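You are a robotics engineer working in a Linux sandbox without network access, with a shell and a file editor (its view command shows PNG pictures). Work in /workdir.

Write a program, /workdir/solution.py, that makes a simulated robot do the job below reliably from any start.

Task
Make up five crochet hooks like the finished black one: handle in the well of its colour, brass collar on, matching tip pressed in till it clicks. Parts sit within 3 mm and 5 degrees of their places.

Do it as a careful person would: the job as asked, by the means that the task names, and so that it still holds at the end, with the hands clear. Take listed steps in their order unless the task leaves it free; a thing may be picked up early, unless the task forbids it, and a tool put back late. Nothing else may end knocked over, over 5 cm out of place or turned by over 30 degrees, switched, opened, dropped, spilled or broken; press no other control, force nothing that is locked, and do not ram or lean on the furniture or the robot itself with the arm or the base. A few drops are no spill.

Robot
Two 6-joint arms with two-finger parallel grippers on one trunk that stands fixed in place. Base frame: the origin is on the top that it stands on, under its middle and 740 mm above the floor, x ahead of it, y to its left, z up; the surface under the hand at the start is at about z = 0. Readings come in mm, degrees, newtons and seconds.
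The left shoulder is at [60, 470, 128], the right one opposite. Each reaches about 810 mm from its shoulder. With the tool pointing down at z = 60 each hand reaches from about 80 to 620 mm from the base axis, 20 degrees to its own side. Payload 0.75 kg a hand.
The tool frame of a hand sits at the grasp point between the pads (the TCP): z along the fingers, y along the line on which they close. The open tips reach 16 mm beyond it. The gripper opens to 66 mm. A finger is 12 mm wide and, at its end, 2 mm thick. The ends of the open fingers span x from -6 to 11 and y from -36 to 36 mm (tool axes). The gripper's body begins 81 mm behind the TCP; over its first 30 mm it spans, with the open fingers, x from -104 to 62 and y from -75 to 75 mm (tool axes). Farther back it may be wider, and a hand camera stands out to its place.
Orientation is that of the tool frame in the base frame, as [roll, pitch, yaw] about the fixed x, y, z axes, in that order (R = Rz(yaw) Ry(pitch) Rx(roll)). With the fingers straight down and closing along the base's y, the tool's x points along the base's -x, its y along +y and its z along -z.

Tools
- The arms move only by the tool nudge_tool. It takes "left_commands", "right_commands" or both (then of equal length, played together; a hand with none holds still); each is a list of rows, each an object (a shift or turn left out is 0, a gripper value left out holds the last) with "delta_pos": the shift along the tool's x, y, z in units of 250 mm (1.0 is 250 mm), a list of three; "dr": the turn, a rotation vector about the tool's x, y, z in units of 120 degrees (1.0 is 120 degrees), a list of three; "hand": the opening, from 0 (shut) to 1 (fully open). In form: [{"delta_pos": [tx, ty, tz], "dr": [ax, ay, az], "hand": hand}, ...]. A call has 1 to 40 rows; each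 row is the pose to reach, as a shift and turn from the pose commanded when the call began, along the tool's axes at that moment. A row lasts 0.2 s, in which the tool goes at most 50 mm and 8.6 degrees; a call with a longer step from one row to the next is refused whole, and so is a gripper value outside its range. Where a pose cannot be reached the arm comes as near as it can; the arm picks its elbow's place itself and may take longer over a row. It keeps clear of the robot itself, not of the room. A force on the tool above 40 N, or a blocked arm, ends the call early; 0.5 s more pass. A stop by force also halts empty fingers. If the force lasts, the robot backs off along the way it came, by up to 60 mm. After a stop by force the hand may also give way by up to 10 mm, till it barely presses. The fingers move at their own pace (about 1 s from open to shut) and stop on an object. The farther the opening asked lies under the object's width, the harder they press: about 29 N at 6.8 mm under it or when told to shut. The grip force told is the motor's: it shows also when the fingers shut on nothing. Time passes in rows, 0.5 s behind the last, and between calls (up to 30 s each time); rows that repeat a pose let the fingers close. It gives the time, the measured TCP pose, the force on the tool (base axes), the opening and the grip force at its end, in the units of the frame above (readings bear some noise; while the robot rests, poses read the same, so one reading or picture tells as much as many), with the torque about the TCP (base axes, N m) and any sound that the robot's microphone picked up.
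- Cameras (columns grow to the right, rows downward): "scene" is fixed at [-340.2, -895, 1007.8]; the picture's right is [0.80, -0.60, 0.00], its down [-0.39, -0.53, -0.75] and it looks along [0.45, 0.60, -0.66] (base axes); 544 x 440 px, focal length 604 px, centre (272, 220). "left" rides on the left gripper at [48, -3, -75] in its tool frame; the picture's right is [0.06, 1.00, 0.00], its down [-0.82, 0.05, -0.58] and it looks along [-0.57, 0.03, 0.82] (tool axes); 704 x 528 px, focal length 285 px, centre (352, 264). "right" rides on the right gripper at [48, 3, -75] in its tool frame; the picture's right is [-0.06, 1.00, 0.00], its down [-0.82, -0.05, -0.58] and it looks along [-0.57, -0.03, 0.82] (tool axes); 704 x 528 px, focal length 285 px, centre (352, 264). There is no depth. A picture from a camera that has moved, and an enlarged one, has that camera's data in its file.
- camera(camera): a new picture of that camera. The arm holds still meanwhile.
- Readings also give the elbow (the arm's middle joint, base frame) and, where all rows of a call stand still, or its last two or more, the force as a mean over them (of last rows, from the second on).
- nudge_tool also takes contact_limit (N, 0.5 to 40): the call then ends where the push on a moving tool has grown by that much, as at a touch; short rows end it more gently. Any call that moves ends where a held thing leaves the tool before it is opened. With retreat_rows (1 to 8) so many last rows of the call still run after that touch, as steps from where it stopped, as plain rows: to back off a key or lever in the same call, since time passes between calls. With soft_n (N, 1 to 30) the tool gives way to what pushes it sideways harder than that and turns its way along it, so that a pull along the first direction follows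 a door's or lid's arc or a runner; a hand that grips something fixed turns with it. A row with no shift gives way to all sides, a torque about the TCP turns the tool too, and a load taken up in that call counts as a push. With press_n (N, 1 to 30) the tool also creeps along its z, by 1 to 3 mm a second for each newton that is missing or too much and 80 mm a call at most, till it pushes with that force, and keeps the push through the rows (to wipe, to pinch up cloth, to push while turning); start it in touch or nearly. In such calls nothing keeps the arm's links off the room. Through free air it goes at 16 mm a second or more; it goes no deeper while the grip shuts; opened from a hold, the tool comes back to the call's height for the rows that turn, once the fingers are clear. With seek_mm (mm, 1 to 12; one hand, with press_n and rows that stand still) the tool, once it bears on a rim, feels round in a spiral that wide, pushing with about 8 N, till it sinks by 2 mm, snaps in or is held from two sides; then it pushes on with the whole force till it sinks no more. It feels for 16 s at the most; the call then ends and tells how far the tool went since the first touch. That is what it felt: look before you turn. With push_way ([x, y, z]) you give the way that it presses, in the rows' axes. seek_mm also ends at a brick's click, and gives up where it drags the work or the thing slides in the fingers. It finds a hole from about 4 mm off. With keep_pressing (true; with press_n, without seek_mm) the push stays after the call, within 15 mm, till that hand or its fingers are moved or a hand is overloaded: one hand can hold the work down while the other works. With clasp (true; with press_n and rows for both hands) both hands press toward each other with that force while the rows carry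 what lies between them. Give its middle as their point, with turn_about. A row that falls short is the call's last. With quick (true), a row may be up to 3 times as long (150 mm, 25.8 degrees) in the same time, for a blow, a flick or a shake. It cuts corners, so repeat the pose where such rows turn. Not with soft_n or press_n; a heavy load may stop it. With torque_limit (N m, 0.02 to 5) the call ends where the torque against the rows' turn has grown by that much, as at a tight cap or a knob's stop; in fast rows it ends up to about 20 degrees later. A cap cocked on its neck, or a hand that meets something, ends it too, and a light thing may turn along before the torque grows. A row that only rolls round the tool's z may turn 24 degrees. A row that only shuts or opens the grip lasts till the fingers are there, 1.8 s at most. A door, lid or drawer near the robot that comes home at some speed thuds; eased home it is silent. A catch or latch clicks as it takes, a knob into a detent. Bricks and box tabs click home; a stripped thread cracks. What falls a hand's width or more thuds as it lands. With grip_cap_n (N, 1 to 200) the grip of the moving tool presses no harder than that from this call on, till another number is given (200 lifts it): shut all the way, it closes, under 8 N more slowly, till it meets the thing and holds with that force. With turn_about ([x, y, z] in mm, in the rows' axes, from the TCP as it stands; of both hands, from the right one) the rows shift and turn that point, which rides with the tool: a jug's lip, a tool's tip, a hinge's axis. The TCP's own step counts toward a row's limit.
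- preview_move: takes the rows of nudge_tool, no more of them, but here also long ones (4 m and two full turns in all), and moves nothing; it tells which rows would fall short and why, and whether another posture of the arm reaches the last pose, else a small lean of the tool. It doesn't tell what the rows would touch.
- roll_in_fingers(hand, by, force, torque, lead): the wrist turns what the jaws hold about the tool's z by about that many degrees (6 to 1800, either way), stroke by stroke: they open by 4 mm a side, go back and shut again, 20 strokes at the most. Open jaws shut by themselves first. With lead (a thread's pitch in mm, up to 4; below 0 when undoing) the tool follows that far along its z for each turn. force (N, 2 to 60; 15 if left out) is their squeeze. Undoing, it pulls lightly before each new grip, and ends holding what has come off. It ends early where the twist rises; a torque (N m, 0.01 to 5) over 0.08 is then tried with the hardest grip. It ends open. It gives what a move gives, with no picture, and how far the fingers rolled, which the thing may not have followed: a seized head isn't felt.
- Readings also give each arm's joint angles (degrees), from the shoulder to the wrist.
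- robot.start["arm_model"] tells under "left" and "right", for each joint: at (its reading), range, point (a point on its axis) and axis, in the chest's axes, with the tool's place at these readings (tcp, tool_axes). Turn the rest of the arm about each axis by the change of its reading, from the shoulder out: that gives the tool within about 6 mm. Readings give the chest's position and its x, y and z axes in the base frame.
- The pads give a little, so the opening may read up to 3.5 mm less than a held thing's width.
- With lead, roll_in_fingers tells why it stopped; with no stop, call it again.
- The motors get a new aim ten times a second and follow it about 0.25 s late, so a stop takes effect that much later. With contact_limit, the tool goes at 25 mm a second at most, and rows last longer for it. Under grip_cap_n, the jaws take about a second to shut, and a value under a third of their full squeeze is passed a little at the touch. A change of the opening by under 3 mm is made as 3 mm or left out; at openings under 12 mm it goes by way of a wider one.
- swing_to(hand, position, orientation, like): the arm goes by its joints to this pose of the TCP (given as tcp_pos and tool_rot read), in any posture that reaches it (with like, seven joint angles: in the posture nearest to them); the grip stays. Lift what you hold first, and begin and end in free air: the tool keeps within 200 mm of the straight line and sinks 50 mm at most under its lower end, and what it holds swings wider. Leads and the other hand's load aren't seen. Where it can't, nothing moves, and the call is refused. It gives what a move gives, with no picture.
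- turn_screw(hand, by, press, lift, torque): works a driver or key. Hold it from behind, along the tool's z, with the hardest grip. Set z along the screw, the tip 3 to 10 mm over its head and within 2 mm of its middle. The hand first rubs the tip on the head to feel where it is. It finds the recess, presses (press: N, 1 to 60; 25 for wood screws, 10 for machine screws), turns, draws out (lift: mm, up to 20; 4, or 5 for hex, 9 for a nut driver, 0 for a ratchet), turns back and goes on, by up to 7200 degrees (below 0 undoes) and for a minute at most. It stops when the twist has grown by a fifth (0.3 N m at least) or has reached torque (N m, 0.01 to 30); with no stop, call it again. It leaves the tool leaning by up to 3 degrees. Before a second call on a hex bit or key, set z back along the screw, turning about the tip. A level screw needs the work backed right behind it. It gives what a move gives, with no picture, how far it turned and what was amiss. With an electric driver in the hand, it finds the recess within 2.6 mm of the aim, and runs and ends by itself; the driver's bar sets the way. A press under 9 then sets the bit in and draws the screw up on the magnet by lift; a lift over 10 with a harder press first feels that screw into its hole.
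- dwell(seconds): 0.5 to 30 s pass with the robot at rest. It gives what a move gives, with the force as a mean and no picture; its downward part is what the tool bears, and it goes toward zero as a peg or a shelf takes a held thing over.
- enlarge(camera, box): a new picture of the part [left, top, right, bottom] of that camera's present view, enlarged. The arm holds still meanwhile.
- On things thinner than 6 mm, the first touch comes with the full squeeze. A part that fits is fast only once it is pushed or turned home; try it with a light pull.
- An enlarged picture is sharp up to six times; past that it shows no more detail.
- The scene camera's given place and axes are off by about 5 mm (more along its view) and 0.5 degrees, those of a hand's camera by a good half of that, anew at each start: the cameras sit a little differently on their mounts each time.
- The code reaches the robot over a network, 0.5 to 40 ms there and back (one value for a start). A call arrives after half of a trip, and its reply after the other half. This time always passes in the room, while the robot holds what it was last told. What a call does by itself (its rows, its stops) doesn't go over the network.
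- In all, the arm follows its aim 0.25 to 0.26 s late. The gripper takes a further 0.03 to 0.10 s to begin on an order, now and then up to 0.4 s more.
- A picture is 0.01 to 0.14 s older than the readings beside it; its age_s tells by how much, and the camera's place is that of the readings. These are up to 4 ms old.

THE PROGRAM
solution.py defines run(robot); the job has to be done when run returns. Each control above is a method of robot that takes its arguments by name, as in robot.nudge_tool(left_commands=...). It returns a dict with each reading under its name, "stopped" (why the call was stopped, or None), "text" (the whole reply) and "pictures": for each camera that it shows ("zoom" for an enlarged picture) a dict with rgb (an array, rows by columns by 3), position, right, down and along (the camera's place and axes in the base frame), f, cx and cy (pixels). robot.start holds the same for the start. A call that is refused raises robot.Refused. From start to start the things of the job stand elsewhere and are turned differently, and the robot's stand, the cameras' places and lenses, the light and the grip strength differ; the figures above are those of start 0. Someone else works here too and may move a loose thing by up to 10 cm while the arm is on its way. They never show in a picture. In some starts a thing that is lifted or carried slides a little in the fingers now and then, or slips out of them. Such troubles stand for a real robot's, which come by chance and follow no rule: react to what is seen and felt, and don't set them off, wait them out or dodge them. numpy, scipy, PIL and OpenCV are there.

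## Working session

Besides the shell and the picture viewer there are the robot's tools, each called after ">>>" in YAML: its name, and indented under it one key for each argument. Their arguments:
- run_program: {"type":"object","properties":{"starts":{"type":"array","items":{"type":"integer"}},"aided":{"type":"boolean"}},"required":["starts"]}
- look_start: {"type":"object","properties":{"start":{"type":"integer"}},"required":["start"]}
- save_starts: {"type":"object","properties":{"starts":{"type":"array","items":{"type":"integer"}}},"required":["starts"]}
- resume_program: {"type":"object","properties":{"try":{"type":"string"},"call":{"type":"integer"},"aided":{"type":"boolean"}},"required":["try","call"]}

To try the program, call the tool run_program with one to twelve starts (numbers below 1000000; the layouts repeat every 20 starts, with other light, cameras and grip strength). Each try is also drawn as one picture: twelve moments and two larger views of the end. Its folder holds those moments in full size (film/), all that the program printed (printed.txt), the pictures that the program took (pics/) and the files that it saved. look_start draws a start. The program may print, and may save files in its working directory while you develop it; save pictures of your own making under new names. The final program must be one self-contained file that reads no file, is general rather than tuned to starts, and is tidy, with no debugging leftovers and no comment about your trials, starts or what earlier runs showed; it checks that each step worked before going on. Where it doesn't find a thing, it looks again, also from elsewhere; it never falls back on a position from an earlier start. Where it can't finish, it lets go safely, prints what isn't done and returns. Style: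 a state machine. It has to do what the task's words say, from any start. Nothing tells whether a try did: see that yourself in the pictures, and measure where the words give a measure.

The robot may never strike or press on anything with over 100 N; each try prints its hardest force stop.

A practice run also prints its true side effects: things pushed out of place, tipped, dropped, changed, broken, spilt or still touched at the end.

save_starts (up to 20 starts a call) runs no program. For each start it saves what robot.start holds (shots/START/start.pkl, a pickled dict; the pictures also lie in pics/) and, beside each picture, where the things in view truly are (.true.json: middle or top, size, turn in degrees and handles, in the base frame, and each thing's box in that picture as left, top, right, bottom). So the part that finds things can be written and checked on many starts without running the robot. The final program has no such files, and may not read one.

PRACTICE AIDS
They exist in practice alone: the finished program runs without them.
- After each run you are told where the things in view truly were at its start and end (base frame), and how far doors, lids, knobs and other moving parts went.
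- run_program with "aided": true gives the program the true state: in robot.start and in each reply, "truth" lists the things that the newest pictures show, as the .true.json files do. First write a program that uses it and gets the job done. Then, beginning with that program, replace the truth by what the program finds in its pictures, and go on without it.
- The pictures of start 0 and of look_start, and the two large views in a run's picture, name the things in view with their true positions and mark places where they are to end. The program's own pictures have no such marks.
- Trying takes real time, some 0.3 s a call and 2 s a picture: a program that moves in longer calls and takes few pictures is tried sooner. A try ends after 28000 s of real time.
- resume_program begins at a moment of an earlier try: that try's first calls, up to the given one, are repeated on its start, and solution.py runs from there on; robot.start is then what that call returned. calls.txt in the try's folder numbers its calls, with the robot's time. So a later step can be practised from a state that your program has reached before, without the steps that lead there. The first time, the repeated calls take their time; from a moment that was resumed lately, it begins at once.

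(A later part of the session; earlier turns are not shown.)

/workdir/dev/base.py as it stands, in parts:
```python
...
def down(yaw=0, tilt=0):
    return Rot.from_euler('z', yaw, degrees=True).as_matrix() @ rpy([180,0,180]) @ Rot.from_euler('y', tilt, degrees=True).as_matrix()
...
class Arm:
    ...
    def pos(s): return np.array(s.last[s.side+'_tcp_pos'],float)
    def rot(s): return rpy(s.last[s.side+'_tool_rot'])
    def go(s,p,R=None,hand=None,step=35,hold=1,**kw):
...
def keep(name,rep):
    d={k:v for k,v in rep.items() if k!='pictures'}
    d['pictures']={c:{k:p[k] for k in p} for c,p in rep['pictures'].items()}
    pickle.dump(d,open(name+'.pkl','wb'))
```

>>> run_program:
  starts: [0]
  aided: true

```text
start 0: the program ran to its end; ended at 20 s after 24 calls; force stops 0; side effects: none; picture: runs/003_start0/film.png
truly, at the start (base frame, mm): hook stand middle [258.0, -5.0, 20.0], turned -11.0 degrees; hook handle middle [363.0, 209.0, 57.0], turned -99.0 degrees; brass collar middle [261.0, -327.0, 25.0], turned -82.0 degrees; hook handle middle [279.0, 254.0, 57.0], turned -99.0 degrees; brass collar middle [268.0, -374.0, 25.0], turned -82.0 degrees; hook handle middle [260.0, 135.0, 57.0], turned -99.0 degrees; brass collar middle [274.0, -422.0, 25.0], turned -82.0 degrees; hook handle middle [353.0, 150.0, 57.0], turned -99.0 degrees; brass collar middle [281.0, -469.0, 25.0], turned -82.0 degrees; hook handle middle [269.0, 194.0, 57.0], turned -99.0 degrees; brass collar middle [288.0, -517.0, 25.0], turned -82.0 degrees; hook tip middle [339.0, -413.0, 46.0], turned -82.0 degrees; hook tip middle [398.0, -440.0, 46.0], turned -82.0 degrees; hook tip middle [349.0, -482.0, 46.0], turned -82.0 degrees; hook tip middle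 [329.0, -343.0, 46.0], turned -82.0 degrees; hook tip middle [388.0, -370.0, 46.0], turned -82.0 degrees
truly, at the end (base frame, mm): hook stand middle [258.0, -5.0, 20.0], turned -11.0 degrees; hook handle middle [363.0, 209.0, 57.0], turned -99.0 degrees; brass collar middle [261.0, -327.0, 25.0], turned -82.0 degrees; hook handle middle [279.0, 254.0, 57.0], turned -99.0 degrees; brass collar middle [268.0, -374.0, 25.0], turned -82.0 degrees; hook handle middle [260.0, 135.0, 57.0], turned -99.0 degrees; brass collar middle [274.0, -422.0, 25.0], turned -82.0 degrees; hook handle middle [353.0, 150.0, 57.0], turned -99.0 degrees; brass collar middle [281.0, -469.0, 25.0], turned -82.0 degrees; hook handle middle [269.0, 194.0, 57.0], turned -99.0 degrees; brass collar middle [288.0, -517.0, 25.0], turned -82.0 degrees; hook tip middle [339.0, -413.0, 46.0], turned -82.0 degrees; hook tip middle [398.0, -440.0, 46.0], turned -82.0 degrees; hook tip middle [349.0, -482.0, 46.0], turned -82.0 degrees; hook tip middle [329.0, -343.0, 46.0], turned -82.0 degrees; hook tip middle [388.0, -370.0, 46.0], turned -82.0 degrees
 [9.1, -12.5, 6.5] w 66.0 None [] 0.8
time: 1.9
left_tcp_pos: [302.1, 187.9, 228.2]
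left_tool_rot: [179.5, -0.5, 179.9]
left_wrist_force: [9.1, -12.5, 6.5]
left_ft_torque: [0.33, 0.2, 0.08]
left_grip_width: 66.0
left_grasp_force: 0.1
left_joint angles: [49.3, 2.8, 0.0, 86.6, 0.1, 91.4, 49.2]
left_elbow: [108.0, 414.1, 424.9]
right_tcp_pos: [319.0, -316.8, 303.7]
right_tool_rot: [-179.8, -0.3, -179.9]
right_wrist_force: [4.0, 2.5, 5.2]
right_ft_torque: [-0.12, 0.35, 0.0]
right_grip_width: 66.0
right_grasp_force: 0.2
right_joint angles: [30.6, -9.3, 0.0, 85.8, 0.0, 103.8, 30.5]
right_elbow: [69.1, -465.1, 433.9]
left joints allow a turn about the tool's z of: [220.0, -120.0]
chest position: [-0.3, 0.1, 128.1]
chest axes: [[1.0, 0.0, 0.0], [0.0, 1.0, 0.0], [0.0, 0.0, 1.0]]
<class 'dict'> <class 'dict'> dict_keys(['stopped', 'text', 'time', 'left_tcp_pos', 'left_tool_rot', 'left_wrist_force', 'left_ft_torque', 'left_grip_width', 'left_grasp_force', 'left_joint angles', 'left_elbow', 'right_tcp_pos', 'right_tool_rot', 'right_wrist_force', 'right_ft_torque', 'right_grip_width', 'right_grasp_force', 'right_joint angles', 'right_elbow', "left joints allow a turn about the tool's z of", 'chest position', 'chest axes', 'truth', 'pictures'])
left cmd [330. 190. 160.] got [331.4 189.9 168.1] err [ 1.4 -0.1  8.1] rot err [-0.7 -0.5 -0.2] F [1.4, -2.4, 6.0] w 66.0 None [] 0.6
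left cmd [200. 190. 180.] got [201.3 186.5 179. ] err [ 1.3 -3.5 -1. ] rot err [-0.2 -0.5  0.2] F [3.8, -12.1, 1.7] w 66.0 None [] 0.6
left cmd [350. 400. 260.] got [346.3 401.4 260.6] err [-3.7  1.4  0.6] rot err [-1.  -0.5  0.2] F [-10.1, 0.7, -8.9] w 66.0 None [] 0.9
right cmd [ 290. -420.  160.] got [ 290.9 -418.8  159.1] err [ 0.9  1.2 -0.9] rot err [-0.2  0.8  0.2] F [10.5, 4.1, 4.0] w 66.0 None [] 0.8
right cmd [ 250. -420.  110.] got [ 250.2 -419.4  108.9] err [ 0.2  0.6 -1.1] rot err [-0.1  0.6  0.1] F [11.0, 0.6, 3.9] w 66.0 None [] 0.5
right cmd [ 250. -420.  260.] got [ 248.2 -421.7  256.7] err [-1.8 -1.7 -3.3] rot err [-0.1  0.5  0.1] F [-0.3, -0.1, -8.6] w 66.0 None [] 0.7
right cmd [230. -30. 260.] got [229.9 -29.7 258.1] err [-0.1  0.3 -1.9] rot err [-0.5 -0.2  0.2] F [-8.2, -21.9, -13.4] w 66.0 None [] 1.2
right cmd [230. -30. 150.] got [230.8 -28.2 137. ] err [  0.8   1.8 -13. ] rot err [-1.8  0.3  0.3] F [6.6, 17.8, 3.7] w 66.0 None [] 0.6
right cmd [ 230. -130.  150.] got [ 230.7 -128.7  142.1] err [ 0.7  1.3 -7.9] rot err [-1.4 -0.   0. ] F [5.7, 12.6, -0.6] w 66.0 None [] 0.8
```

```bash
cd /workdir/runs/003_start0; ls . pics film; cat calls.txt | cut -c1-200; head -c 1500 printed.txt
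```

```text
.:
calls.txt
film
film.png
l1.pkl
l2.pkl
l2z.pkl
l3.pkl
l3z.pkl
pics
printed.txt
r1.pkl
r2.pkl
r2z.pkl
r3.pkl
r4.pkl
r4z.pkl
r5.pkl
s.pkl
solution.py
sz.pkl

film:
00_0s.png
01_0s.png
02_5s.png
03_5s.png
04_11s.png
05_11s.png
06_16s.png
07_16s.png
08_19s.png
09_19s.png
10_20s.png
11_20s.png

pics:
000_left.json
000_left.png
000_right.json
000_right.png
000_scene.json
000_scene.png
002_left.json
002_left.png
004_left.json
004_left.png
005_zoom.json
005_zoom.png
007_left.json
007_left.png
008_zoom.json
008_zoom.png
012_right.json
012_right.png
015_right.json
015_right.png
016_zoom.json
016_zoom.png
019_right.json
019_right.png
022_right.json
022_right.png
023_zoom.json
023_zoom.png
025_right.json
025_right.png
026_scene.json
026_scene.png
027_zoom.json
027_zoom.png
1 1.9 s nudge_tool
2 1.9 s camera
3 3.3 s nudge_tool
4 3.4 s camera
5 3.4 s enlarge
6 5.0 s nudge_tool
7 5.0 s camera
8 5.1 s enlarge
9 7.4 s nudge_tool
10 9.3 s nudge_tool
11 9.4 s camera
12 10.6 s nudge_tool
13 10.6 s camera
14 10.6 s enlarge
15 12.4 s nudge_tool
16 15.5 s nudge_tool
17 15.6 s camera
18 17.1 s nudge_tool
19 17.2 s camera
20 17.2 s enlarge
21 19.4 s nudge_tool
22 19.4 s camera
23 19.5 s camera
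24 19.5 s enlarge
[{'name': 'hook stand', 'centre': [258.0, -5.0, 20.0], 'size': [300.0, 80.0, 39.0], 'yaw': -11.0, 'tilt': 0, 'foot_top_z': [0.0, 39.0]}, {'name': 'hook handle', 'centre': [363.0, 209.0, 57.0], 'size': [18.0, 18.0, 102.0], 'yaw': -99.0, 'tilt': 0, 'foot_top_z': [6.0, 108.0]}, {'name': 'brass collar', 'centre': [261.0, -327.0, 25.0], 'size': [18.0, 18.0, 12.0], 'yaw': -82.0, 'tilt': 0, 'foot_top_z': [19.0, 31.0]}, {'name': 'hook handle', 'centre': [279.0, 254.0, 57.0], 'size': [18.0, 18.0, 102.0], 'yaw': -99.0, 'tilt': 0, 'foot_top_z': [6.0, 108.0]}, {'name': 'brass collar', 'centre': [268.0, -374.0, 25.0], 'size': [18.0, 18.0, 12.0], 'yaw': -82.0, 'tilt': 0, 'foot_top_z': [19.0, 31.0]}, {'name': 'hook handle', 'centre': [260.0, 135.0, 57.0], 'size': [18.0, 18.0, 102.0], 'yaw': -99.0, 'tilt': 0, 'foot_top_z': [6.0, 108.0]}, {'name': 'brass collar', 'centre': [274.0, -422.0, 25.0], 'size': [18.0, 18.0, 12.0], 'yaw': -82.0, 'tilt': 0, 'foot_top_z': [19.0, 31.0]}, {'name': 'hook handle', 'centre': [353.0, 150.0, 57.0], 'size': [18.0, 18.0, 102.0], 'yaw': -99.0, 'tilt': 0, 'foot_top_z': [6.0, 108.0]}, {'name': 'brass collar', 'centre': [281.0, -469.0, 25.0], 'size': [18.0, 18.0, 12.0], 'yaw': -82.0, 'tilt': 0, 'foot_top_z': [19.0, 31.0]}, {'name': 'hook handle', 'centre': [269.0, 194.0, 57.0], 'size': [18.0, 18.0, 102.0], 'yaw': -99.0, 'tilt': 0, 'foot_top_z': [6.0, 108.0]}, {'name': 'brass collar', 'centre': [288.0, -517.0, 25.0], 'size': [18.0, 18.0, 12.0], 'yaw': -82.0, 'tilt': 
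```

View /workdir/runs/003_start0/film.png

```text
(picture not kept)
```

```bash
cd /workdir/runs/003_start0; cat pics/005_zoom.json; echo; python3 -c "
import cv2,numpy as np
n=['004_left','005_zoom','007_left','008_zoom']
ims=[cv2.imread(f'pics/{x}.png') for x in n]; print([i.shape for i in ims])
ims=[cv2.resize(i,(704,528)) for i in ims]
cv2.imwrite('/tmp/a.png',np.vstack([np.hstack(ims[:2]),np.hstack(ims[2:])]))
n=['012_right','015_right','016_zoom','019_right','022_right','023_zoom']
ims=[cv2.resize(cv2.imread(f'pics/{x}.png'),(704,528)) for x in n]
cv2.imwrite('/tmp/b.png',np.vstack([np.hstack(ims[:2]),np.hstack(ims[2:4]),np.hstack(ims[4:])]))
"
```

```text
{"position": [283.5, 188.3, 243.8], "right": [-0.0574, 0.9983, -0.0121], "down": [0.8125, 0.0538, 0.5805], "along": [0.5801, 0.0235, -0.8142], "f": 669.5, "cx": 356.7, "cy": 619.5, "age_s": 0.037}
[(528, 704, 3), (528, 704, 3), (528, 704, 3), (528, 704, 3)]
```

View /tmp/a.png

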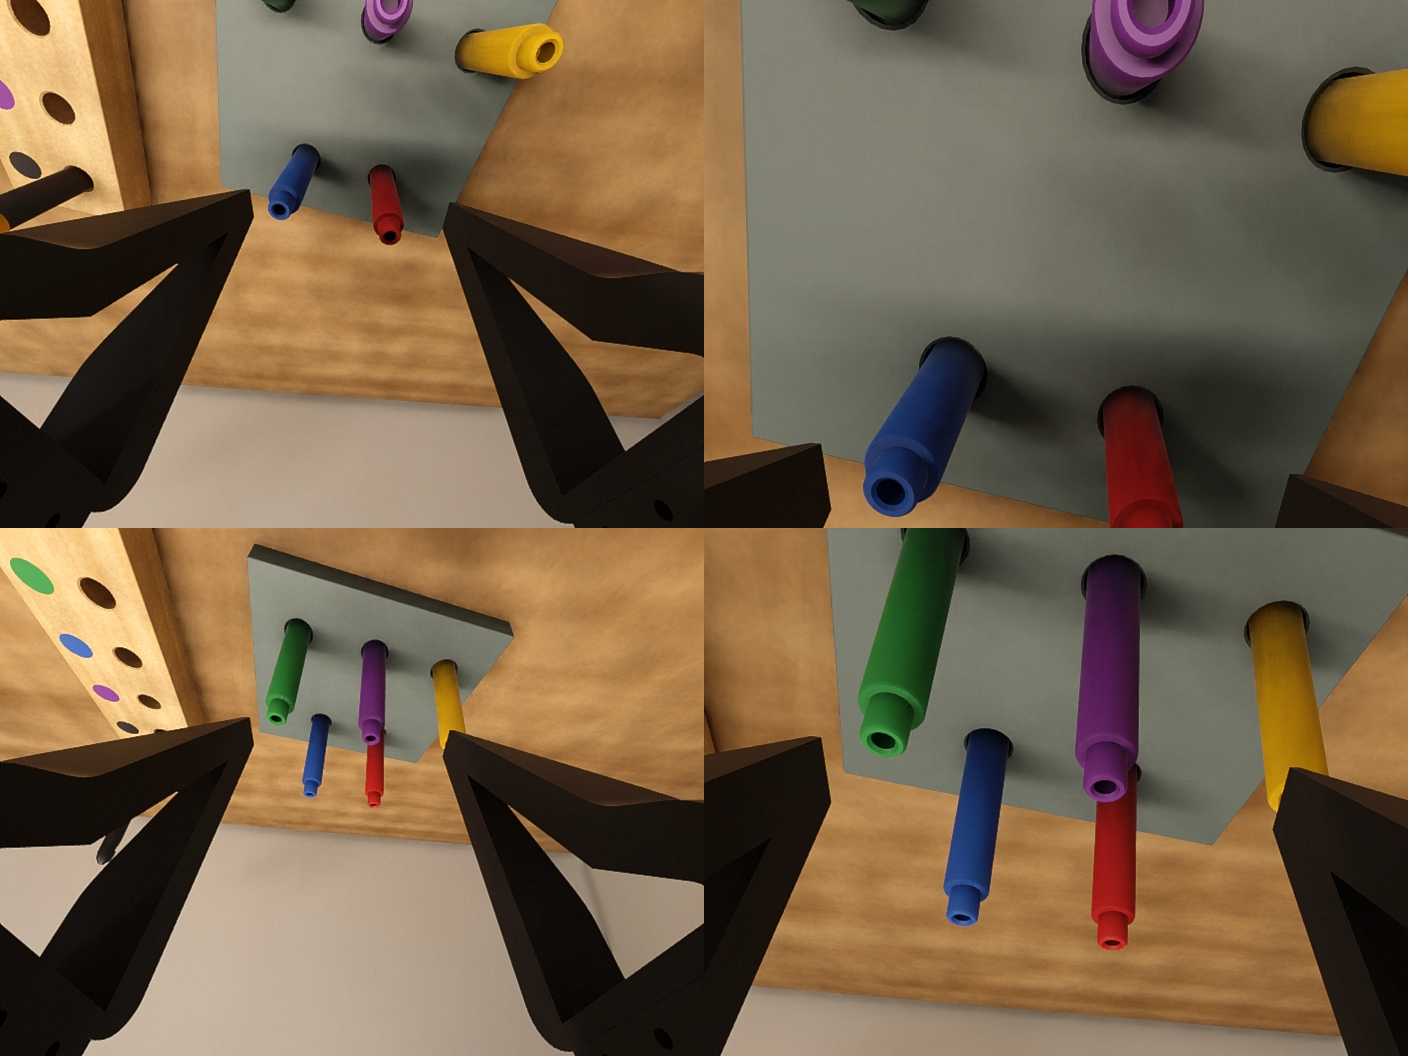

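View /tmp/b.png

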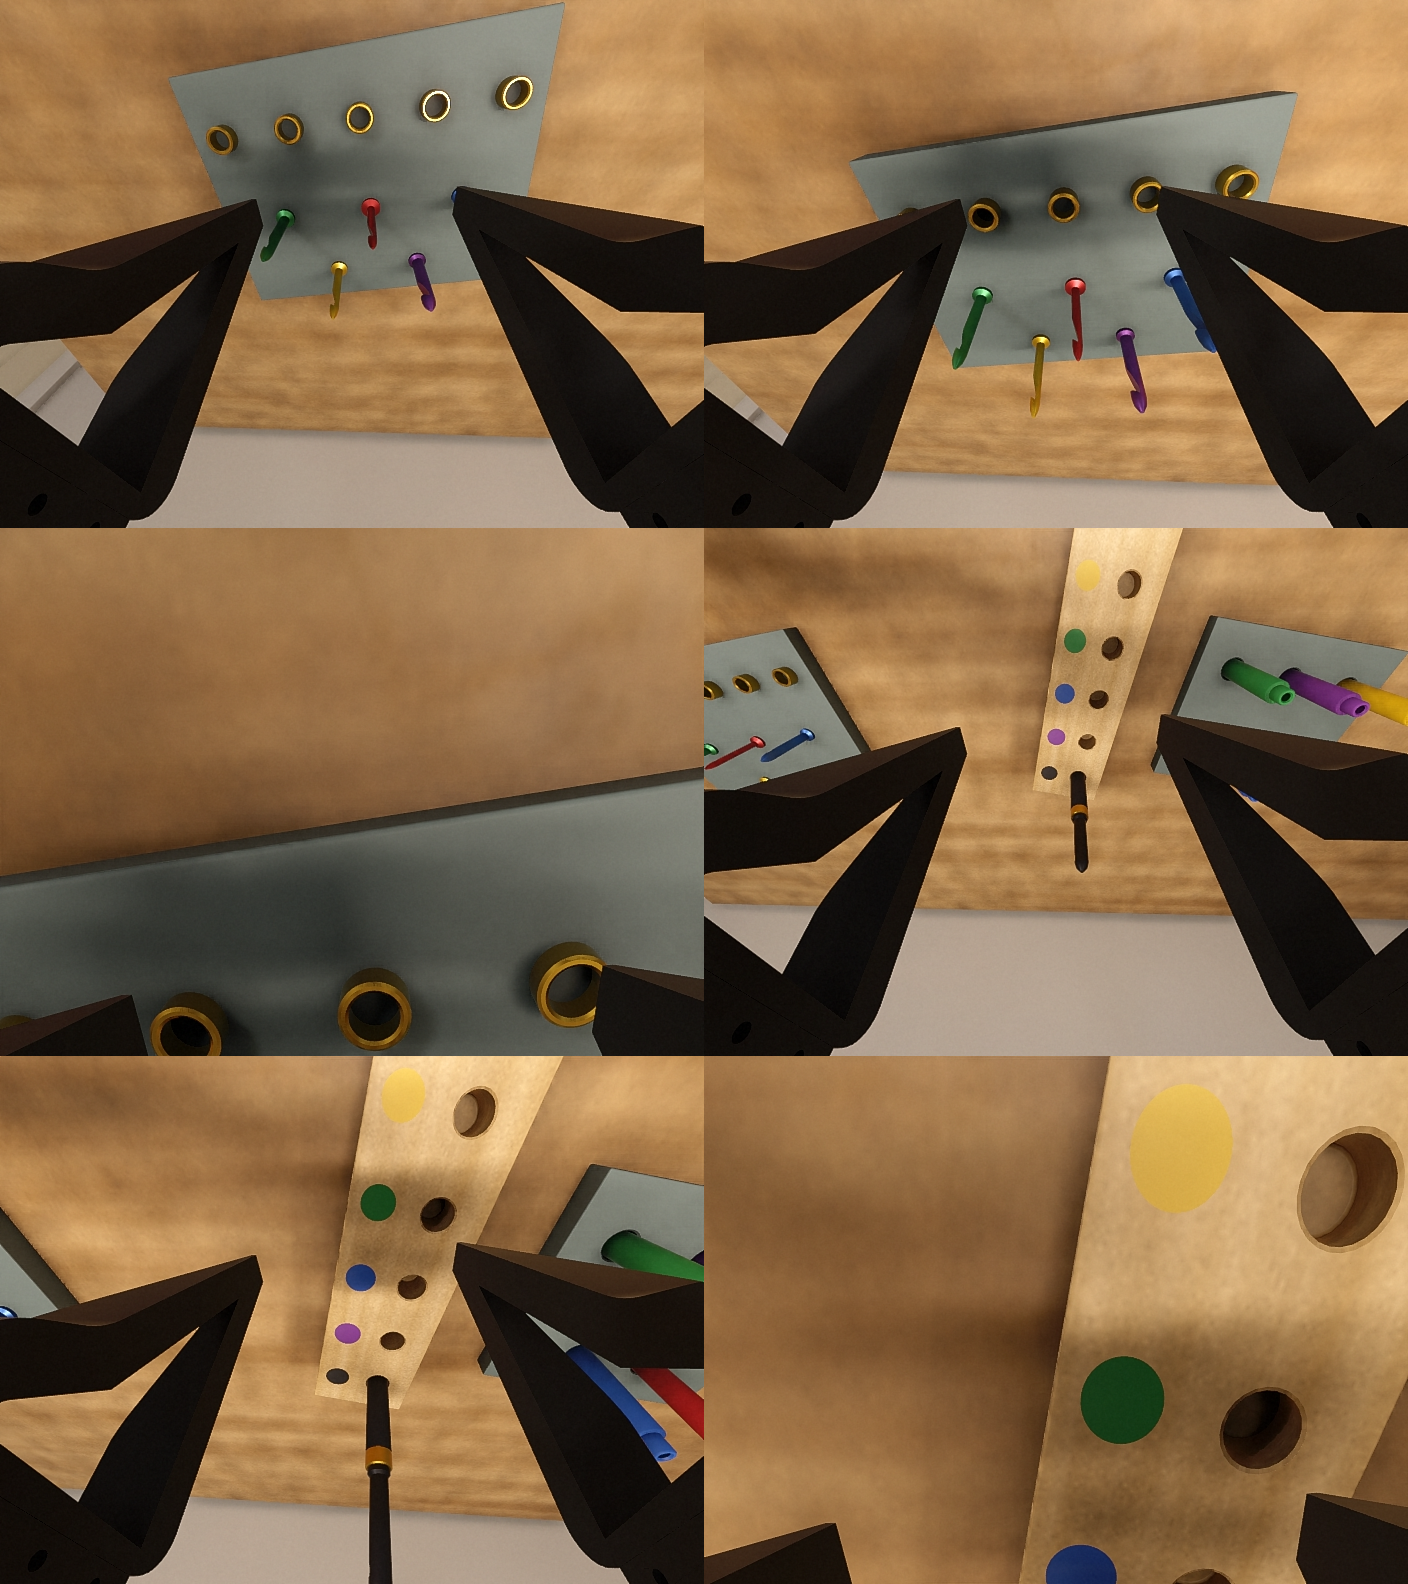

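```bash
cd /workdir; cat > dev/a1.py <<'EOF'
import json,pickle,numpy as np
for s in range(20):
    t=json.load(open(f'shots/{s}/pics/000_scene.true.json'))['things']
    st=[x for x in t if x['name']=='hook stand'][0]
    a=np.radians(st['yaw']); c=np.array(st['centre'][:2]); ex=np.array([np.cos(a),np.sin(a)]); ey=np.array([-ex[1],ex[0]])
    wells=[c+ex*(-120+48*k)+ey*12 for k in range(5)]
    H=[np.array(x['centre'][:2]) for x in t if x['name']=='hook handle']
    if len(H)<5: H.insert(3,np.array([349,94]))
    L=np.array([60,470]);R=np.array([60,-470])
    print(s,' '.join('[hL%3d wL%3d|hR%3d wR%3d]'%(np.linalg.norm(h-L),np.linalg.norm(w-L),np.linalg.norm(h-R),np.linalg.norm(w-R)) for h,w in zip(H,wells)))
EOF
python3 dev/a1.py
cat > dev/a2.py <<'EOF'
import cv2,numpy as np,json
from scipy.spatial.transform import Rotation as Rot
def pnp(name,P,U):
    c=json.load(open(f'runs/003_start0/pics/{name}.json'))
    K=np.array([[c['f'],0,c['cx']],[0,c['f'],c['cy']],[0,0,1]])
    R=np.array([c['right'],c['down'],c['along']]);p=np.array(c['position'])
    rv=cv2.Rodrigues(R)[0];tv=(-R@p).reshape(3,1)
    ok,rv,tv=cv2.solvePnP(np.array(P,float),np.array(U,float),K,None,rv,tv,True)
    R2=cv2.Rodrigues(rv)[0];p2=-R2.T@tv.ravel()
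    res=cv2.projectPoints(np.array(P,float),rv,tv,K,None)[0][:,0]-U
    print(name,'dpos',(p2-p).round(1),'drot',Rot.from_matrix(R2.T@R).as_rotvec(degrees=True).round(2),np.abs(res).max().round(1))
pnp('007_left',[[260,135,108],[269,194,108],[353,150,108],[363,209,108],[260,135,19],[269,194,19],[279,254,19],[353,150,19]],[[276,190],[371,210],[310,265],[373,275],[298,103],[374,124],[444,141],[321,193]])
pnp('012_right',[[288,-517,31],[281,-469,31],[274,-422,31],[268,-374,31],[261,-327,31],[349,-482,21],[339,-413,21],[398,-440,21],[388,-370,21]],[[219,140],[288,129],[360,117],[436,105],[517,92],[285,216],[371,206],[339,268],[417,260]])
pnp('015_right',[[281,-469,31],[274,-422,31],[268,-374,31],[261,-327,31],[349,-482,21],[339,-413,21],[398,-440,21],[388,-370,21],[329,-343,21]],[[279,218],[360,208],[445,198],[537,186],[278,295],[371,286],[337,341],[421,334],[471,276]])
EOF
python3 dev/a2.py
```

```text
0 [hL399 wL447|hR743 wR506] [hL307 wL467|hR756 wR507] [hL390 wL491|hR637 wR512] [hL433 wL518|hR685 wR522] [hL346 wL548|hR696 wR536]
1 [hL383 wL650|hR719 wR331] [hL295 wL643|hR732 wR367] [hL388 wL639|hR613 wR406] [hL423 wL638|hR660 wR447] [hL340 wL641|hR672 wR489]
2 [hL397 wL743|hR764 wR388] [hL314 wL705|hR750 wR376] [hL414 wL668|hR642 wR370] [hL440 wL632|hR714 wR370] [hL363 wL598|hR696 wR376]
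3 [hL411 wL682|hR758 wR445] [hL329 wL678|hR741 wR404] [hL429 wL677|hR634 wR364] [hL455 wL679|hR707 wR326] [hL377 wL685|hR688 wR291]
4 [hL442 wL646|hR692 wR322] [hL349 wL664|hR716 wR334] [hL422 wL685|hR596 wR352] [hL474 wL708|hR633 wR375] [hL383 wL734|hR656 wR403]
5 [hL485 wL875|hR653 wR387] [hL392 wL837|hR675 wR358] [hL467 wL800|hR555 wR334] [hL517 wL764|hR594 wR315] [hL427 wL730|hR615 wR303]
6 [hL482 wL766|hR652 wR402] [hL417 wL758|hR623 wR359] [hL531 wL753|hR526 wR317] [hL535 wL751|hR608 wR277] [hL474 wL751|hR573 wR240]
7 [hL415 wL708|hR715 wR488] [hL344 wL674|hR693 wR465] [hL455 wL641|hR590 wR447] [hL466 wL610|hR666 wR433] [hL398 wL581|hR641 wR424]
8 [hL413 wL768|hR730 wR470] [hL321 wL735|hR746 wR441] [hL400 wL704|hR627 wR416] [hL447 wL674|hR672 wR394] [hL358 wL647|hR685 wR378]
9 [hL435 wL627|hR704 wR503] [hL345 wL639|hR713 wR456] [hL434 wL654|hR594 wR409] [hL472 wL673|hR647 wR362] [hL387 wL694|hR654 wR316]
10 [hL458 wL788|hR614 wR431] [hL386 wL758|hR613 wR399] [hL496 wL730|hR498 wR371] [hL508 wL704|hR559 wR348] [hL440 wL680|hR555 wR329]
11 [hL423 wL747|hR737 wR499] [hL334 wL705|hR739 wR484] [hL423 wL662|hR623 wR474] [hL461 wL621|hR682 wR469] [hL376 wL581|hR680 wR468]
12 [hL410 wL543|hR724 wR549] [hL321 wL583|hR730 wR506] [hL413 wL624|hR612 wR465] [hL449 wL665|hR668 wR424] [hL365 wL708|hR671 wR385]
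13 [hL425 wL589|hR754 wR519] [hL336 wL609|hR748 wR471] [hL427 wL632|hR635 wR423] [hL464 wL657|hR700 wR375] [hL379 wL685|hR692 wR327]
14 [hL422 wL615|hR746 wR377] [hL337 wL607|hR736 wR414] [hL433 wL603|hR625 wR454] [hL463 wL603|hR694 wR496] [hL383 wL606|hR680 wR538]
15 [hL421 wL534|hR746 wR432] [hL331 wL544|hR747 wR449] [hL418 wL559|hR631 wR469] [hL458 wL577|hR690 wR494] [hL372 wL598|hR689 wR522]
16 [hL416 wL664|hR741 wR558] [hL340 wL645|hR718 wR520] [hL447 wL630|hR615 wR483] [hL464 wL618|hR693 wR448] [hL393 wL609|hR666 wR416]
17 [hL419 wL750|hR762 wR510] [hL332 wL723|hR753 wR474] [hL425 wL698|hR642 wR441] [hL459 wL676|hR710 wR410] [hL377 wL657|hR697 wR384]
18 [hL384 wL645|hR708 wR323] [hL310 wL656|hR700 wR341] [hL419 wL671|hR588 wR364] [hL433 wL689|hR654 wR392] [hL364 wL709|hR643 wR423]
19 [hL447 wL655|hR686 wR496] [hL372 wL683|hR670 wR450] [hL480 wL713|hR562 wR404] [hL496 wL745|hR635 wR359] [hL424 wL779|hR616 wR315]
007_left dpos [-0.  -4.4  1.9] drot [-1.95 -0.37  0.84] 1.4
012_right dpos [ 7.  -3.1  0.1] drot [-2.    0.84  2.88] 1.3
015_right dpos [ 5.3 -5.8 -1. ] drot [-1.35  0.3   3.07] 0.9
```

```bash
cd /workdir; cat > dev/e2.py <<'EOF'
def zoom_at(robot,cam,P,half,name):
    c=robot.start['pictures'][cam] if cam=='scene' else robot.camera(camera=cam)['pictures'][cam]
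    d=np.array(P,float)-c['position']; z=d@c['along']
    u=c['cx']+c['f']*(d@c['right'])/z; v=c['cy']+c['f']*(d@c['down'])/z
    h=half*c['f']/z; H,W=c['rgb'].shape[:2]; w=h*W/H
    u=np.clip(u,w,W-w); v=np.clip(v,h,H-h)
    keep(name,robot.enlarge(camera=cam,box=[int(u-w),int(v-h),int(u+w),int(v+h)]))
def run(robot):
    L=Arm(robot,'left'); R=Arm(robot,'right')
    R.go([420,-560,300],down(0))
    L.go([290,7,250],down(-17))
    zoom_at(robot,'scene',L.pos()+[0,0,90],130,'a')
    L.go([290,7,250],down(-17),hand=0.3,hold=5)
    L.go([290,7,250],down(-107))
    zoom_at(robot,'scene',L.pos()+[0,0,90],130,'b')
    L.go([290,7,250],down(-107),hand=0.0,hold=5)
    keep('c0',robot.camera(camera='left'))
    zoom_at(robot,'scene',L.pos()+[0,0,30],60,'c')
    L.go([290,7,250],down(-17))
    zoom_at(robot,'scene',L.pos()+[0,0,30],60,'d')
    zoom_at(robot,'scene',[318,-235,100],100,'e')
    zoom_at(robot,'scene',[318,-235,140],50,'f')
    zoom_at(robot,'scene',[340,-415,50],50,'g')
    zoom_at(robot,'scene',[300,160,60],70,'h')
EOF
cat dev/base.py dev/e2.py > solution.py
```

```text
(no output)
```

>>> run_program:
  starts: [12]

```text
start 12: the program ran to its end; ended at 12 s after 15 calls; force stops 0; side effects: none; picture: runs/004_start12/film.png
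truly, at the start (base frame, mm): hook stand middle [317.0, -115.0, 20.0], turned -95.0 degrees; hook handle middle [360.0, 190.0, 57.0], turned -96.0 degrees; brass collar middle [275.0, -318.0, 25.0], turned -90.0 degrees; hook handle middle [273.0, 229.0, 57.0], turned -96.0 degrees; brass collar middle [275.0, -366.0, 25.0], turned -90.0 degrees; hook handle middle [261.0, 109.0, 57.0], turned -96.0 degrees; brass collar middle [274.0, -414.0, 25.0], turned -90.0 degrees; hook handle middle [354.0, 130.0, 57.0], turned -96.0 degrees; brass collar middle [274.0, -462.0, 25.0], turned -90.0 degrees; hook handle middle [267.0, 169.0, 57.0], turned -96.0 degrees; brass collar middle [274.0, -510.0, 25.0], turned -90.0 degrees; hook tip middle [339.0, -415.0, 46.0], turned -90.0 degrees; hook tip middle [394.0, -450.0, 46.0], turned -90.0 degrees; hook tip middle [339.0, -485.0, 46.0], turned -90.0 degrees; hook tip middle [340.0, -345.0, 46.0], turned -90.0 degrees; hook tip middle [395.0, -380.0, 46.0], turned -90.0 degrees
truly, at the end (base frame, mm): hook stand middle [317.0, -115.0, 20.0], turned -95.0 degrees; hook handle middle [360.0, 190.0, 57.0], turned -96.0 degrees; brass collar middle [275.0, -318.0, 25.0], turned -90.0 degrees; hook handle middle [273.0, 229.0, 57.0], turned -96.0 degrees; brass collar middle [275.0, -366.0, 25.0], turned -90.0 degrees; hook handle middle [261.0, 109.0, 57.0], turned -96.0 degrees; brass collar middle [274.0, -414.0, 25.0], turned -90.0 degrees; hook handle middle [354.0, 130.0, 57.0], turned -96.0 degrees; brass collar middle [274.0, -462.0, 25.0], turned -90.0 degrees; hook handle middle [267.0, 169.0, 57.0], turned -96.0 degrees; brass collar middle [274.0, -510.0, 25.0], turned -90.0 degrees; hook tip middle [339.0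, -415.0, 46.0], turned -90.0 degrees; hook tip middle [394.0, -450.0, 46.0], turned -90.0 degrees; hook tip middle [339.0, -485.0, 46.0], turned -90.0 degrees; hook tip middle [340.0, -345.0, 46.0], turned -90.0 degrees; hook tip middle [395.0, -380.0, 46.0], turned -90.0 degrees
right cmd [ 420. -560.  300.] got [ 420.5 -559.7  302.7] err [0.5 0.3 2.7] rot err [0.1 0.  0. ] F [-14.1, 3.5, -12.3] w 66.0 None [] 0.7
left cmd [290.   7. 250.] got [287.9  11.5 255. ] err [-2.1  4.5  5. ] rot err [-0.5 -0.3  0.4] F [-3.5, 6.9, -2.0] w 66.0 None [] 0.5
left cmd [290.   7. 250.] got [290.1   7.3 236.4] err [  0.1   0.3 -13.6] rot err [ 1.2  0.6 -0. ] F [3.8, -9.0, 0.2] w 19.8 None [] 0.8
left cmd [290.   7. 250.] got [289.4   8.6 242.6] err [-0.6  1.6 -7.4] rot err [ 0.7 -0.3 83.4] F [-1.2, 2.3, -2.3] w 19.8 None [] 0.7
left cmd [290.   7. 250.] got [288.7   9.9 251. ] err [-1.3  2.9  1. ] rot err [-0.4  0.1 83. ] F [-1.8, 3.2, -1.3] w 0.0 None [] 0.8
left cmd [290.   7. 250.] got [288.5  10.7 254.4] err [-1.5  3.7  4.4] rot err [-0.7  0.2 82.8] F [-3.5, 6.9, -1.6] w 0.0 None [] 1.4
```

```bash
cd /workdir/runs/004_start12; cat calls.txt; ls pics; python3 -c "
import cv2,numpy as np,pickle
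for n in 'abcd': print(pickle.load(open(n+'.pkl','rb'))['text'][:600])
ims=[pickle.load(open(n+'.pkl','rb'))['pictures']['zoom']['rgb'][:,:,::-1] for n in 'abcdefgh']
print([i.shape for i in ims])
ims=[cv2.resize(i,(544,440)) for i in ims]+[cv2.resize(pickle.load(open('c0.pkl','rb'))['pictures']['left']['rgb'][:,:,::-1],(544,440))]
ims=[(255*(i/255.)**0.7).astype('uint8') for i in ims]
cv2.imwrite('/tmp/a.png',np.vstack([np.hstack(ims[:3]),np.hstack(ims[3:6]),np.hstack(ims[6:])]))
"
```

```text
1 1.6 s nudge_tool
2 2.9 s nudge_tool
3 3.0 s enlarge
4 5.3 s nudge_tool
5 6.2 s nudge_tool
6 6.3 s enlarge
7 8.2 s nudge_tool
8 8.3 s camera
9 8.3 s enlarge
10 11.7 s nudge_tool
11 11.7 s enlarge
12 11.8 s enlarge
13 11.8 s enlarge
14 11.9 s enlarge
15 11.9 s enlarge
000_left.json
000_left.png
000_right.json
000_right.png
000_scene.json
000_scene.png
003_zoom.json
003_zoom.png
007_zoom.json
007_zoom.png
009_left.json
009_left.png
010_zoom.json
010_zoom.png
013_zoom.json
013_zoom.png
014_zoom.json
014_zoom.png
015_zoom.json
015_zoom.png
016_zoom.json
016_zoom.png
017_zoom.json
017_zoom.png
2.76 times; it has an f, cx and cy of its own
2.77 times; it has an f, cx and cy of its own
6.04 times; it has an f, cx and cy of its own
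6.11 times; it has an f, cx and cy of its own
[(440, 544, 3), (440, 544, 3), (440, 544, 3), (440, 544, 3), (440, 544, 3), (440, 544, 3), (440, 544, 3), (440, 544, 3)]
```

View /tmp/a.png

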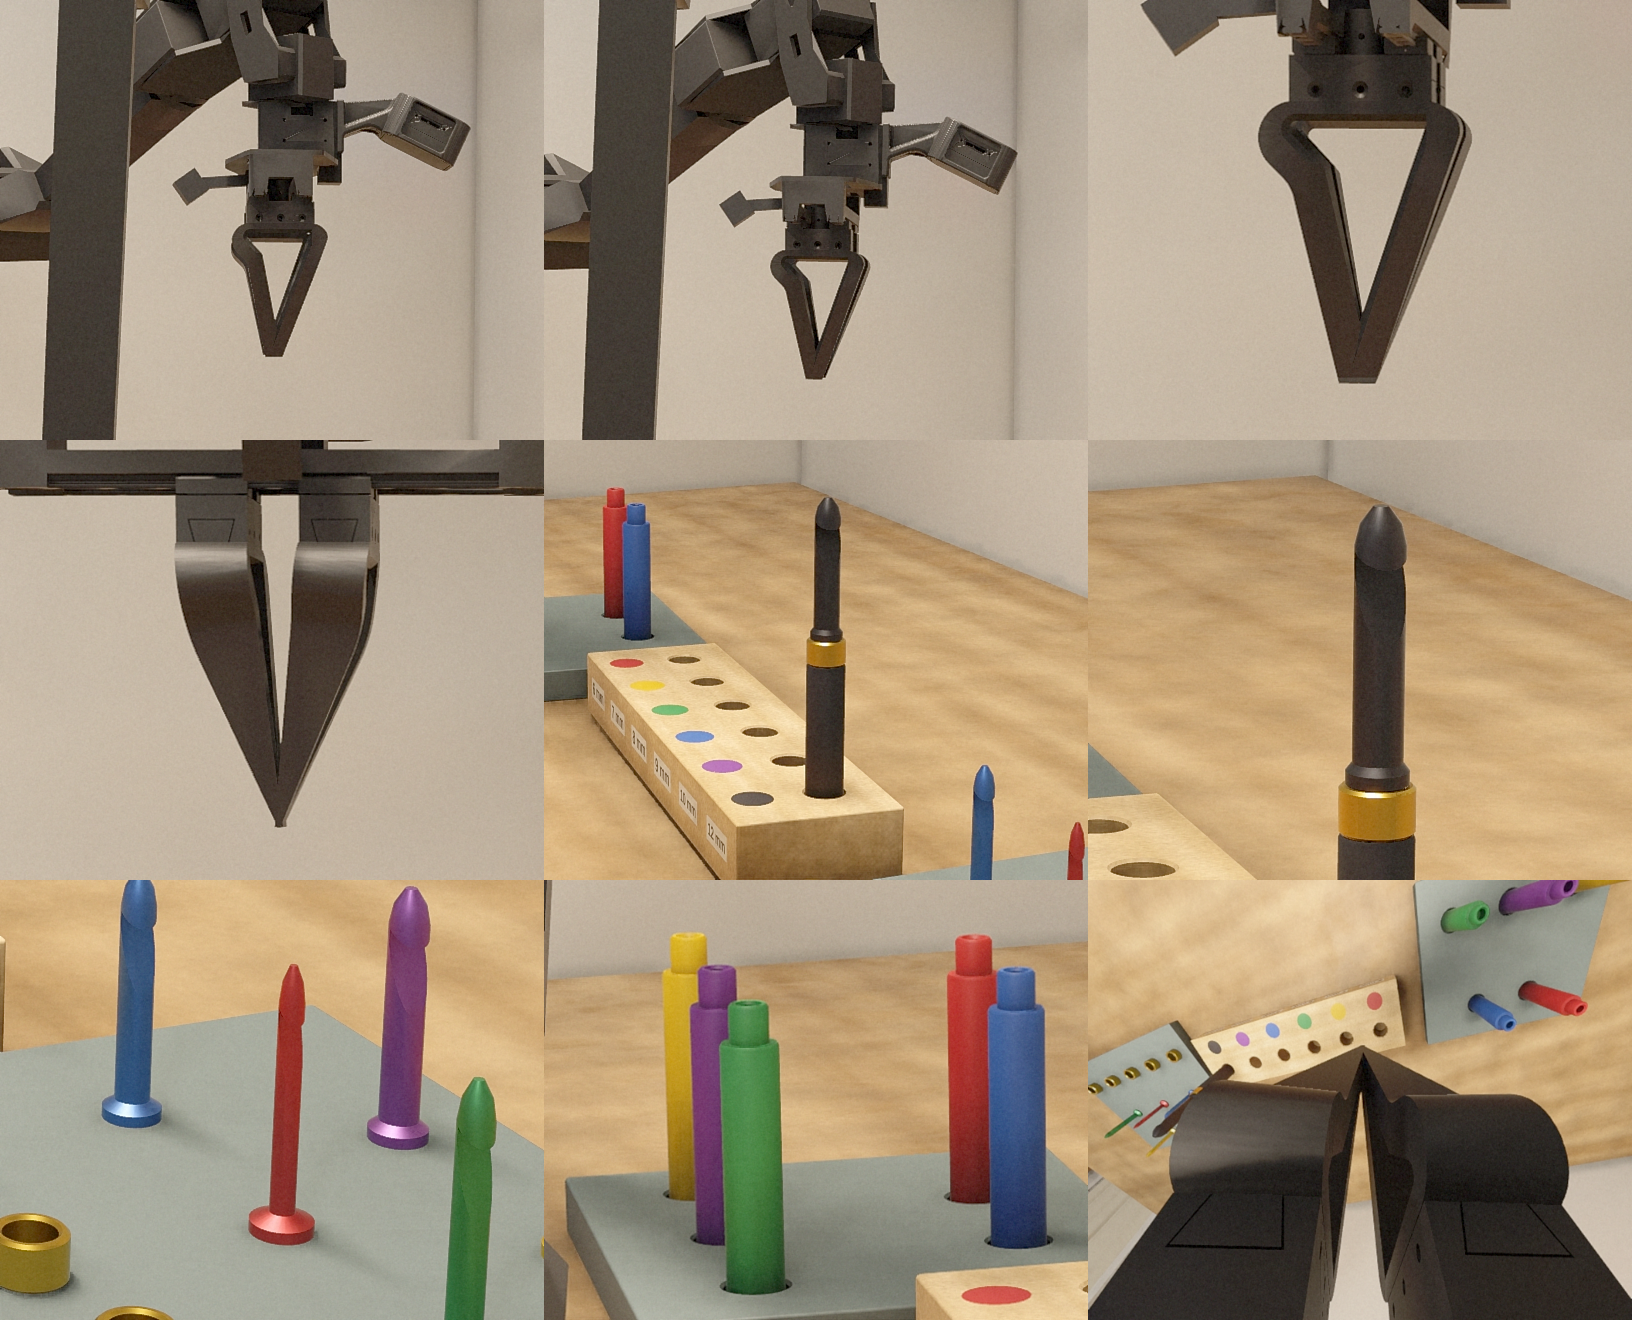

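```bash
cd /workdir; cat > dev/e3.py <<'EOF'
def show(r,side):
    print('   |',[l for l in r['text'].split('\n') if not l.startswith(('chest','left_','right_','truth'))], r[side+'_joint angles'])
def run(robot):
    L=Arm(robot,'left'); R=Arm(robot,'right')
    R.go([420,-560,300],down(0)); show(R.last,'right')
    L.go([290,7,250],down(-17)); show(L.last,'left')
    for i in range(3):
        L.last=robot.dwell(seconds=1); print('dwell',L.pos(),L.last['left_wrist_force'])
    for i in range(3):
        L.go([290,7,250],down(-17),hold=3); show(L.last,'left')
    L.go([290,7,250],down(-107)); show(L.last,'left')
    L.p=L.pos(); L.R=L.rot()
    L.go([300,400,300],down(0)); show(L.last,'left')
    R.go([300,-200,220],down(45)); show(R.last,'right')
    for i in range(3):
        R.last=robot.dwell(seconds=1); print('dwell',R.pos(),R.last['right_wrist_force'])
    for i in range(3):
        R.go([300,-200,220],down(45),hold=3); show(R.last,'right')
    for ax in range(3):
        for k in [1,2,3,4,5,4,3,2,1,0]:
            p=np.array([300.,-200,220]); p[ax]+=k*1.0
            R.go(p,hold=1)
    print(robot.preview_move(right_commands=[{'delta_pos':[0,0,-2]}]))
    print(dir(robot))
EOF
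cat dev/base.py dev/e3.py > solution.py
```

```text
(no output)
```

>>> run_program:
  starts: [12]

```text
start 12: the program ran to its end; ended at 56 s after 48 calls; force stops 0; side effects: none; picture: runs/005_start12/film.png
truly, at the start (base frame, mm): hook stand middle [317.0, -115.0, 20.0], turned -95.0 degrees; hook handle middle [360.0, 190.0, 57.0], turned -96.0 degrees; brass collar middle [275.0, -318.0, 25.0], turned -90.0 degrees; hook handle middle [273.0, 229.0, 57.0], turned -96.0 degrees; brass collar middle [275.0, -366.0, 25.0], turned -90.0 degrees; hook handle middle [261.0, 109.0, 57.0], turned -96.0 degrees; brass collar middle [274.0, -414.0, 25.0], turned -90.0 degrees; hook handle middle [354.0, 130.0, 57.0], turned -96.0 degrees; brass collar middle [274.0, -462.0, 25.0], turned -90.0 degrees; hook handle middle [267.0, 169.0, 57.0], turned -96.0 degrees; brass collar middle [274.0, -510.0, 25.0], turned -90.0 degrees; hook tip middle [339.0, -415.0, 46.0], turned -90.0 degrees; hook tip middle [394.0, -450.0, 46.0], turned -90.0 degrees; hook tip middle [339.0, -485.0, 46.0], turned -90.0 degrees; hook tip middle [340.0, -345.0, 46.0], turned -90.0 degrees; hook tip middle [395.0, -380.0, 46.0], turned -90.0 degrees
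truly, at the end (base frame, mm): hook stand middle [317.0, -115.0, 20.0], turned -95.0 degrees; hook handle middle [360.0, 190.0, 57.0], turned -96.0 degrees; brass collar middle [275.0, -318.0, 25.0], turned -90.0 degrees; hook handle middle [273.0, 229.0, 57.0], turned -96.0 degrees; brass collar middle [275.0, -366.0, 25.0], turned -90.0 degrees; hook handle middle [261.0, 109.0, 57.0], turned -96.0 degrees; brass collar middle [274.0, -414.0, 25.0], turned -90.0 degrees; hook handle middle [354.0, 130.0, 57.0], turned -96.0 degrees; brass collar middle [274.0, -462.0, 25.0], turned -90.0 degrees; hook handle middle [267.0, 169.0, 57.0], turned -96.0 degrees; brass collar middle [274.0, -510.0, 25.0], turned -90.0 degrees; hook tip middle [339.0, -415.0, 46.0], turned -90.0 degrees; hook tip middle [394.0, -450.0, 46.0], turned -90.0 degrees; hook tip middle [339.0, -485.0, 46.0], turned -90.0 degrees; hook tip middle [340.0, -345.0, 46.0], turned -90.0 degrees; hook tip middle [395.0, -380.0, 46.0], turned -90.0 degrees
197.7  219.1] err [-0.1  1.3 -0.9] rot err [-0.6 -0.3 -0.3] F [2.3, 3.3, 3.2] w 66.0 None [] 0.5
right cmd [ 300. -200.  220.] got [ 299.7 -198.4  218.9] err [-0.3  1.6 -1.1] rot err [-0.6 -0.3 -0.3] F [5.8, 7.0, 6.1] w 66.0 None [] 0.6
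right cmd [ 300. -200.  221.] got [ 299.8 -198.6  218.8] err [-0.2  1.4 -2.2] rot err [-0.6 -0.2 -0.3] F [2.4, 2.0, 2.5] w 66.0 None [] 0.6
right cmd [ 300. -200.  222.] got [ 299.9 -198.8  218.8] err [-0.1  1.2 -3.2] rot err [-0.6 -0.2 -0.3] F [-0.1, 1.1, -0.9] w 66.0 None [] 0.6
right cmd [ 300. -200.  223.] got [ 299.8 -199.8  218.7] err [-0.2  0.2 -4.3] rot err [-0.9 -0.1 -0.3] F [-4.6, -4.3, -7.3] w 66.0 None [] 0.4
right cmd [ 300. -200.  224.] got [ 299.9 -199.7  219. ] err [-0.1  0.3 -5. ] rot err [-0.9 -0.1 -0.3] F [-4.4, -4.0, -6.0] w 66.0 None [] 0.4
right cmd [ 300. -200.  225.] got [ 299.3 -200.2  219.4] err [-0.7 -0.2 -5.6] rot err [-1.1  0.1 -0.3] F [-6.0, -4.8, -7.2] w 66.0 None [] 0.6
right cmd [ 300. -200.  224.] got [ 299.4 -200.1  219.7] err [-0.6 -0.1 -4.3] rot err [-1.   0.  -0.3] F [-2.2, -3.3, -4.2] w 66.0 None [] 0.4
right cmd [ 300. -200.  223.] got [ 299.8 -199.7  219.7] err [-0.2  0.3 -3.3] rot err [-0.9 -0.1 -0.3] F [1.8, 3.6, 2.0] w 66.0 None [] 0.5
right cmd [ 300. -200.  222.] got [ 299.8 -199.7  219.7] err [-0.2  0.3 -2.3] rot err [-0.9 -0.1 -0.3] F [3.3, 4.0, 2.5] w 66.0 None [] 0.6
right cmd [ 300. -200.  221.] got [ 300.3 -199.   219.6] err [ 0.3  1.  -1.4] rot err [-0.6 -0.2 -0.3] F [6.1, 6.5, 5.8] w 66.0 None [] 0.4
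right cmd [ 300. -200.  220.] got [ 300.3 -198.9  218.4] err [ 0.3  1.1 -1.6] rot err [-0.6 -0.3 -0.3] F [5.0, 3.9, 4.9] w 66.0 None [] 0.5
{'stopped': None, 'text': 'right hand would fall short: row 1 (row 1: joint 5 at its end (1 is at the shoulder); short by 334.0 mm and 0.0 degrees; no clear posture reaches the last pose from here)', 'right hand would fall short': 'row 1 (row 1: joint 5 at its end (1 is at the shoulder); short by 334.0 mm and 0.0 degrees; no clear posture reaches the last pose from here)', 'pictures': {}}
['Refused', '__class__', '__delattr__', '__dict__', '__dir__', '__doc__', '__eq__', '__firstlineno__', '__format__', '__ge__', '__getattr__', '__getattribute__', '__getstate__', '__gt__', '__hash__', '__init__', '__init_subclass__', '__le__', '__lt__', '__module__', '__ne__', '__new__', '__reduce__', '__reduce_ex__', '__repr__', '__setattr__', '__sizeof__', '__static_attributes__', '__str__', '__subclasshook__', '__weakref__', '_answer', '_n', 'start']
```

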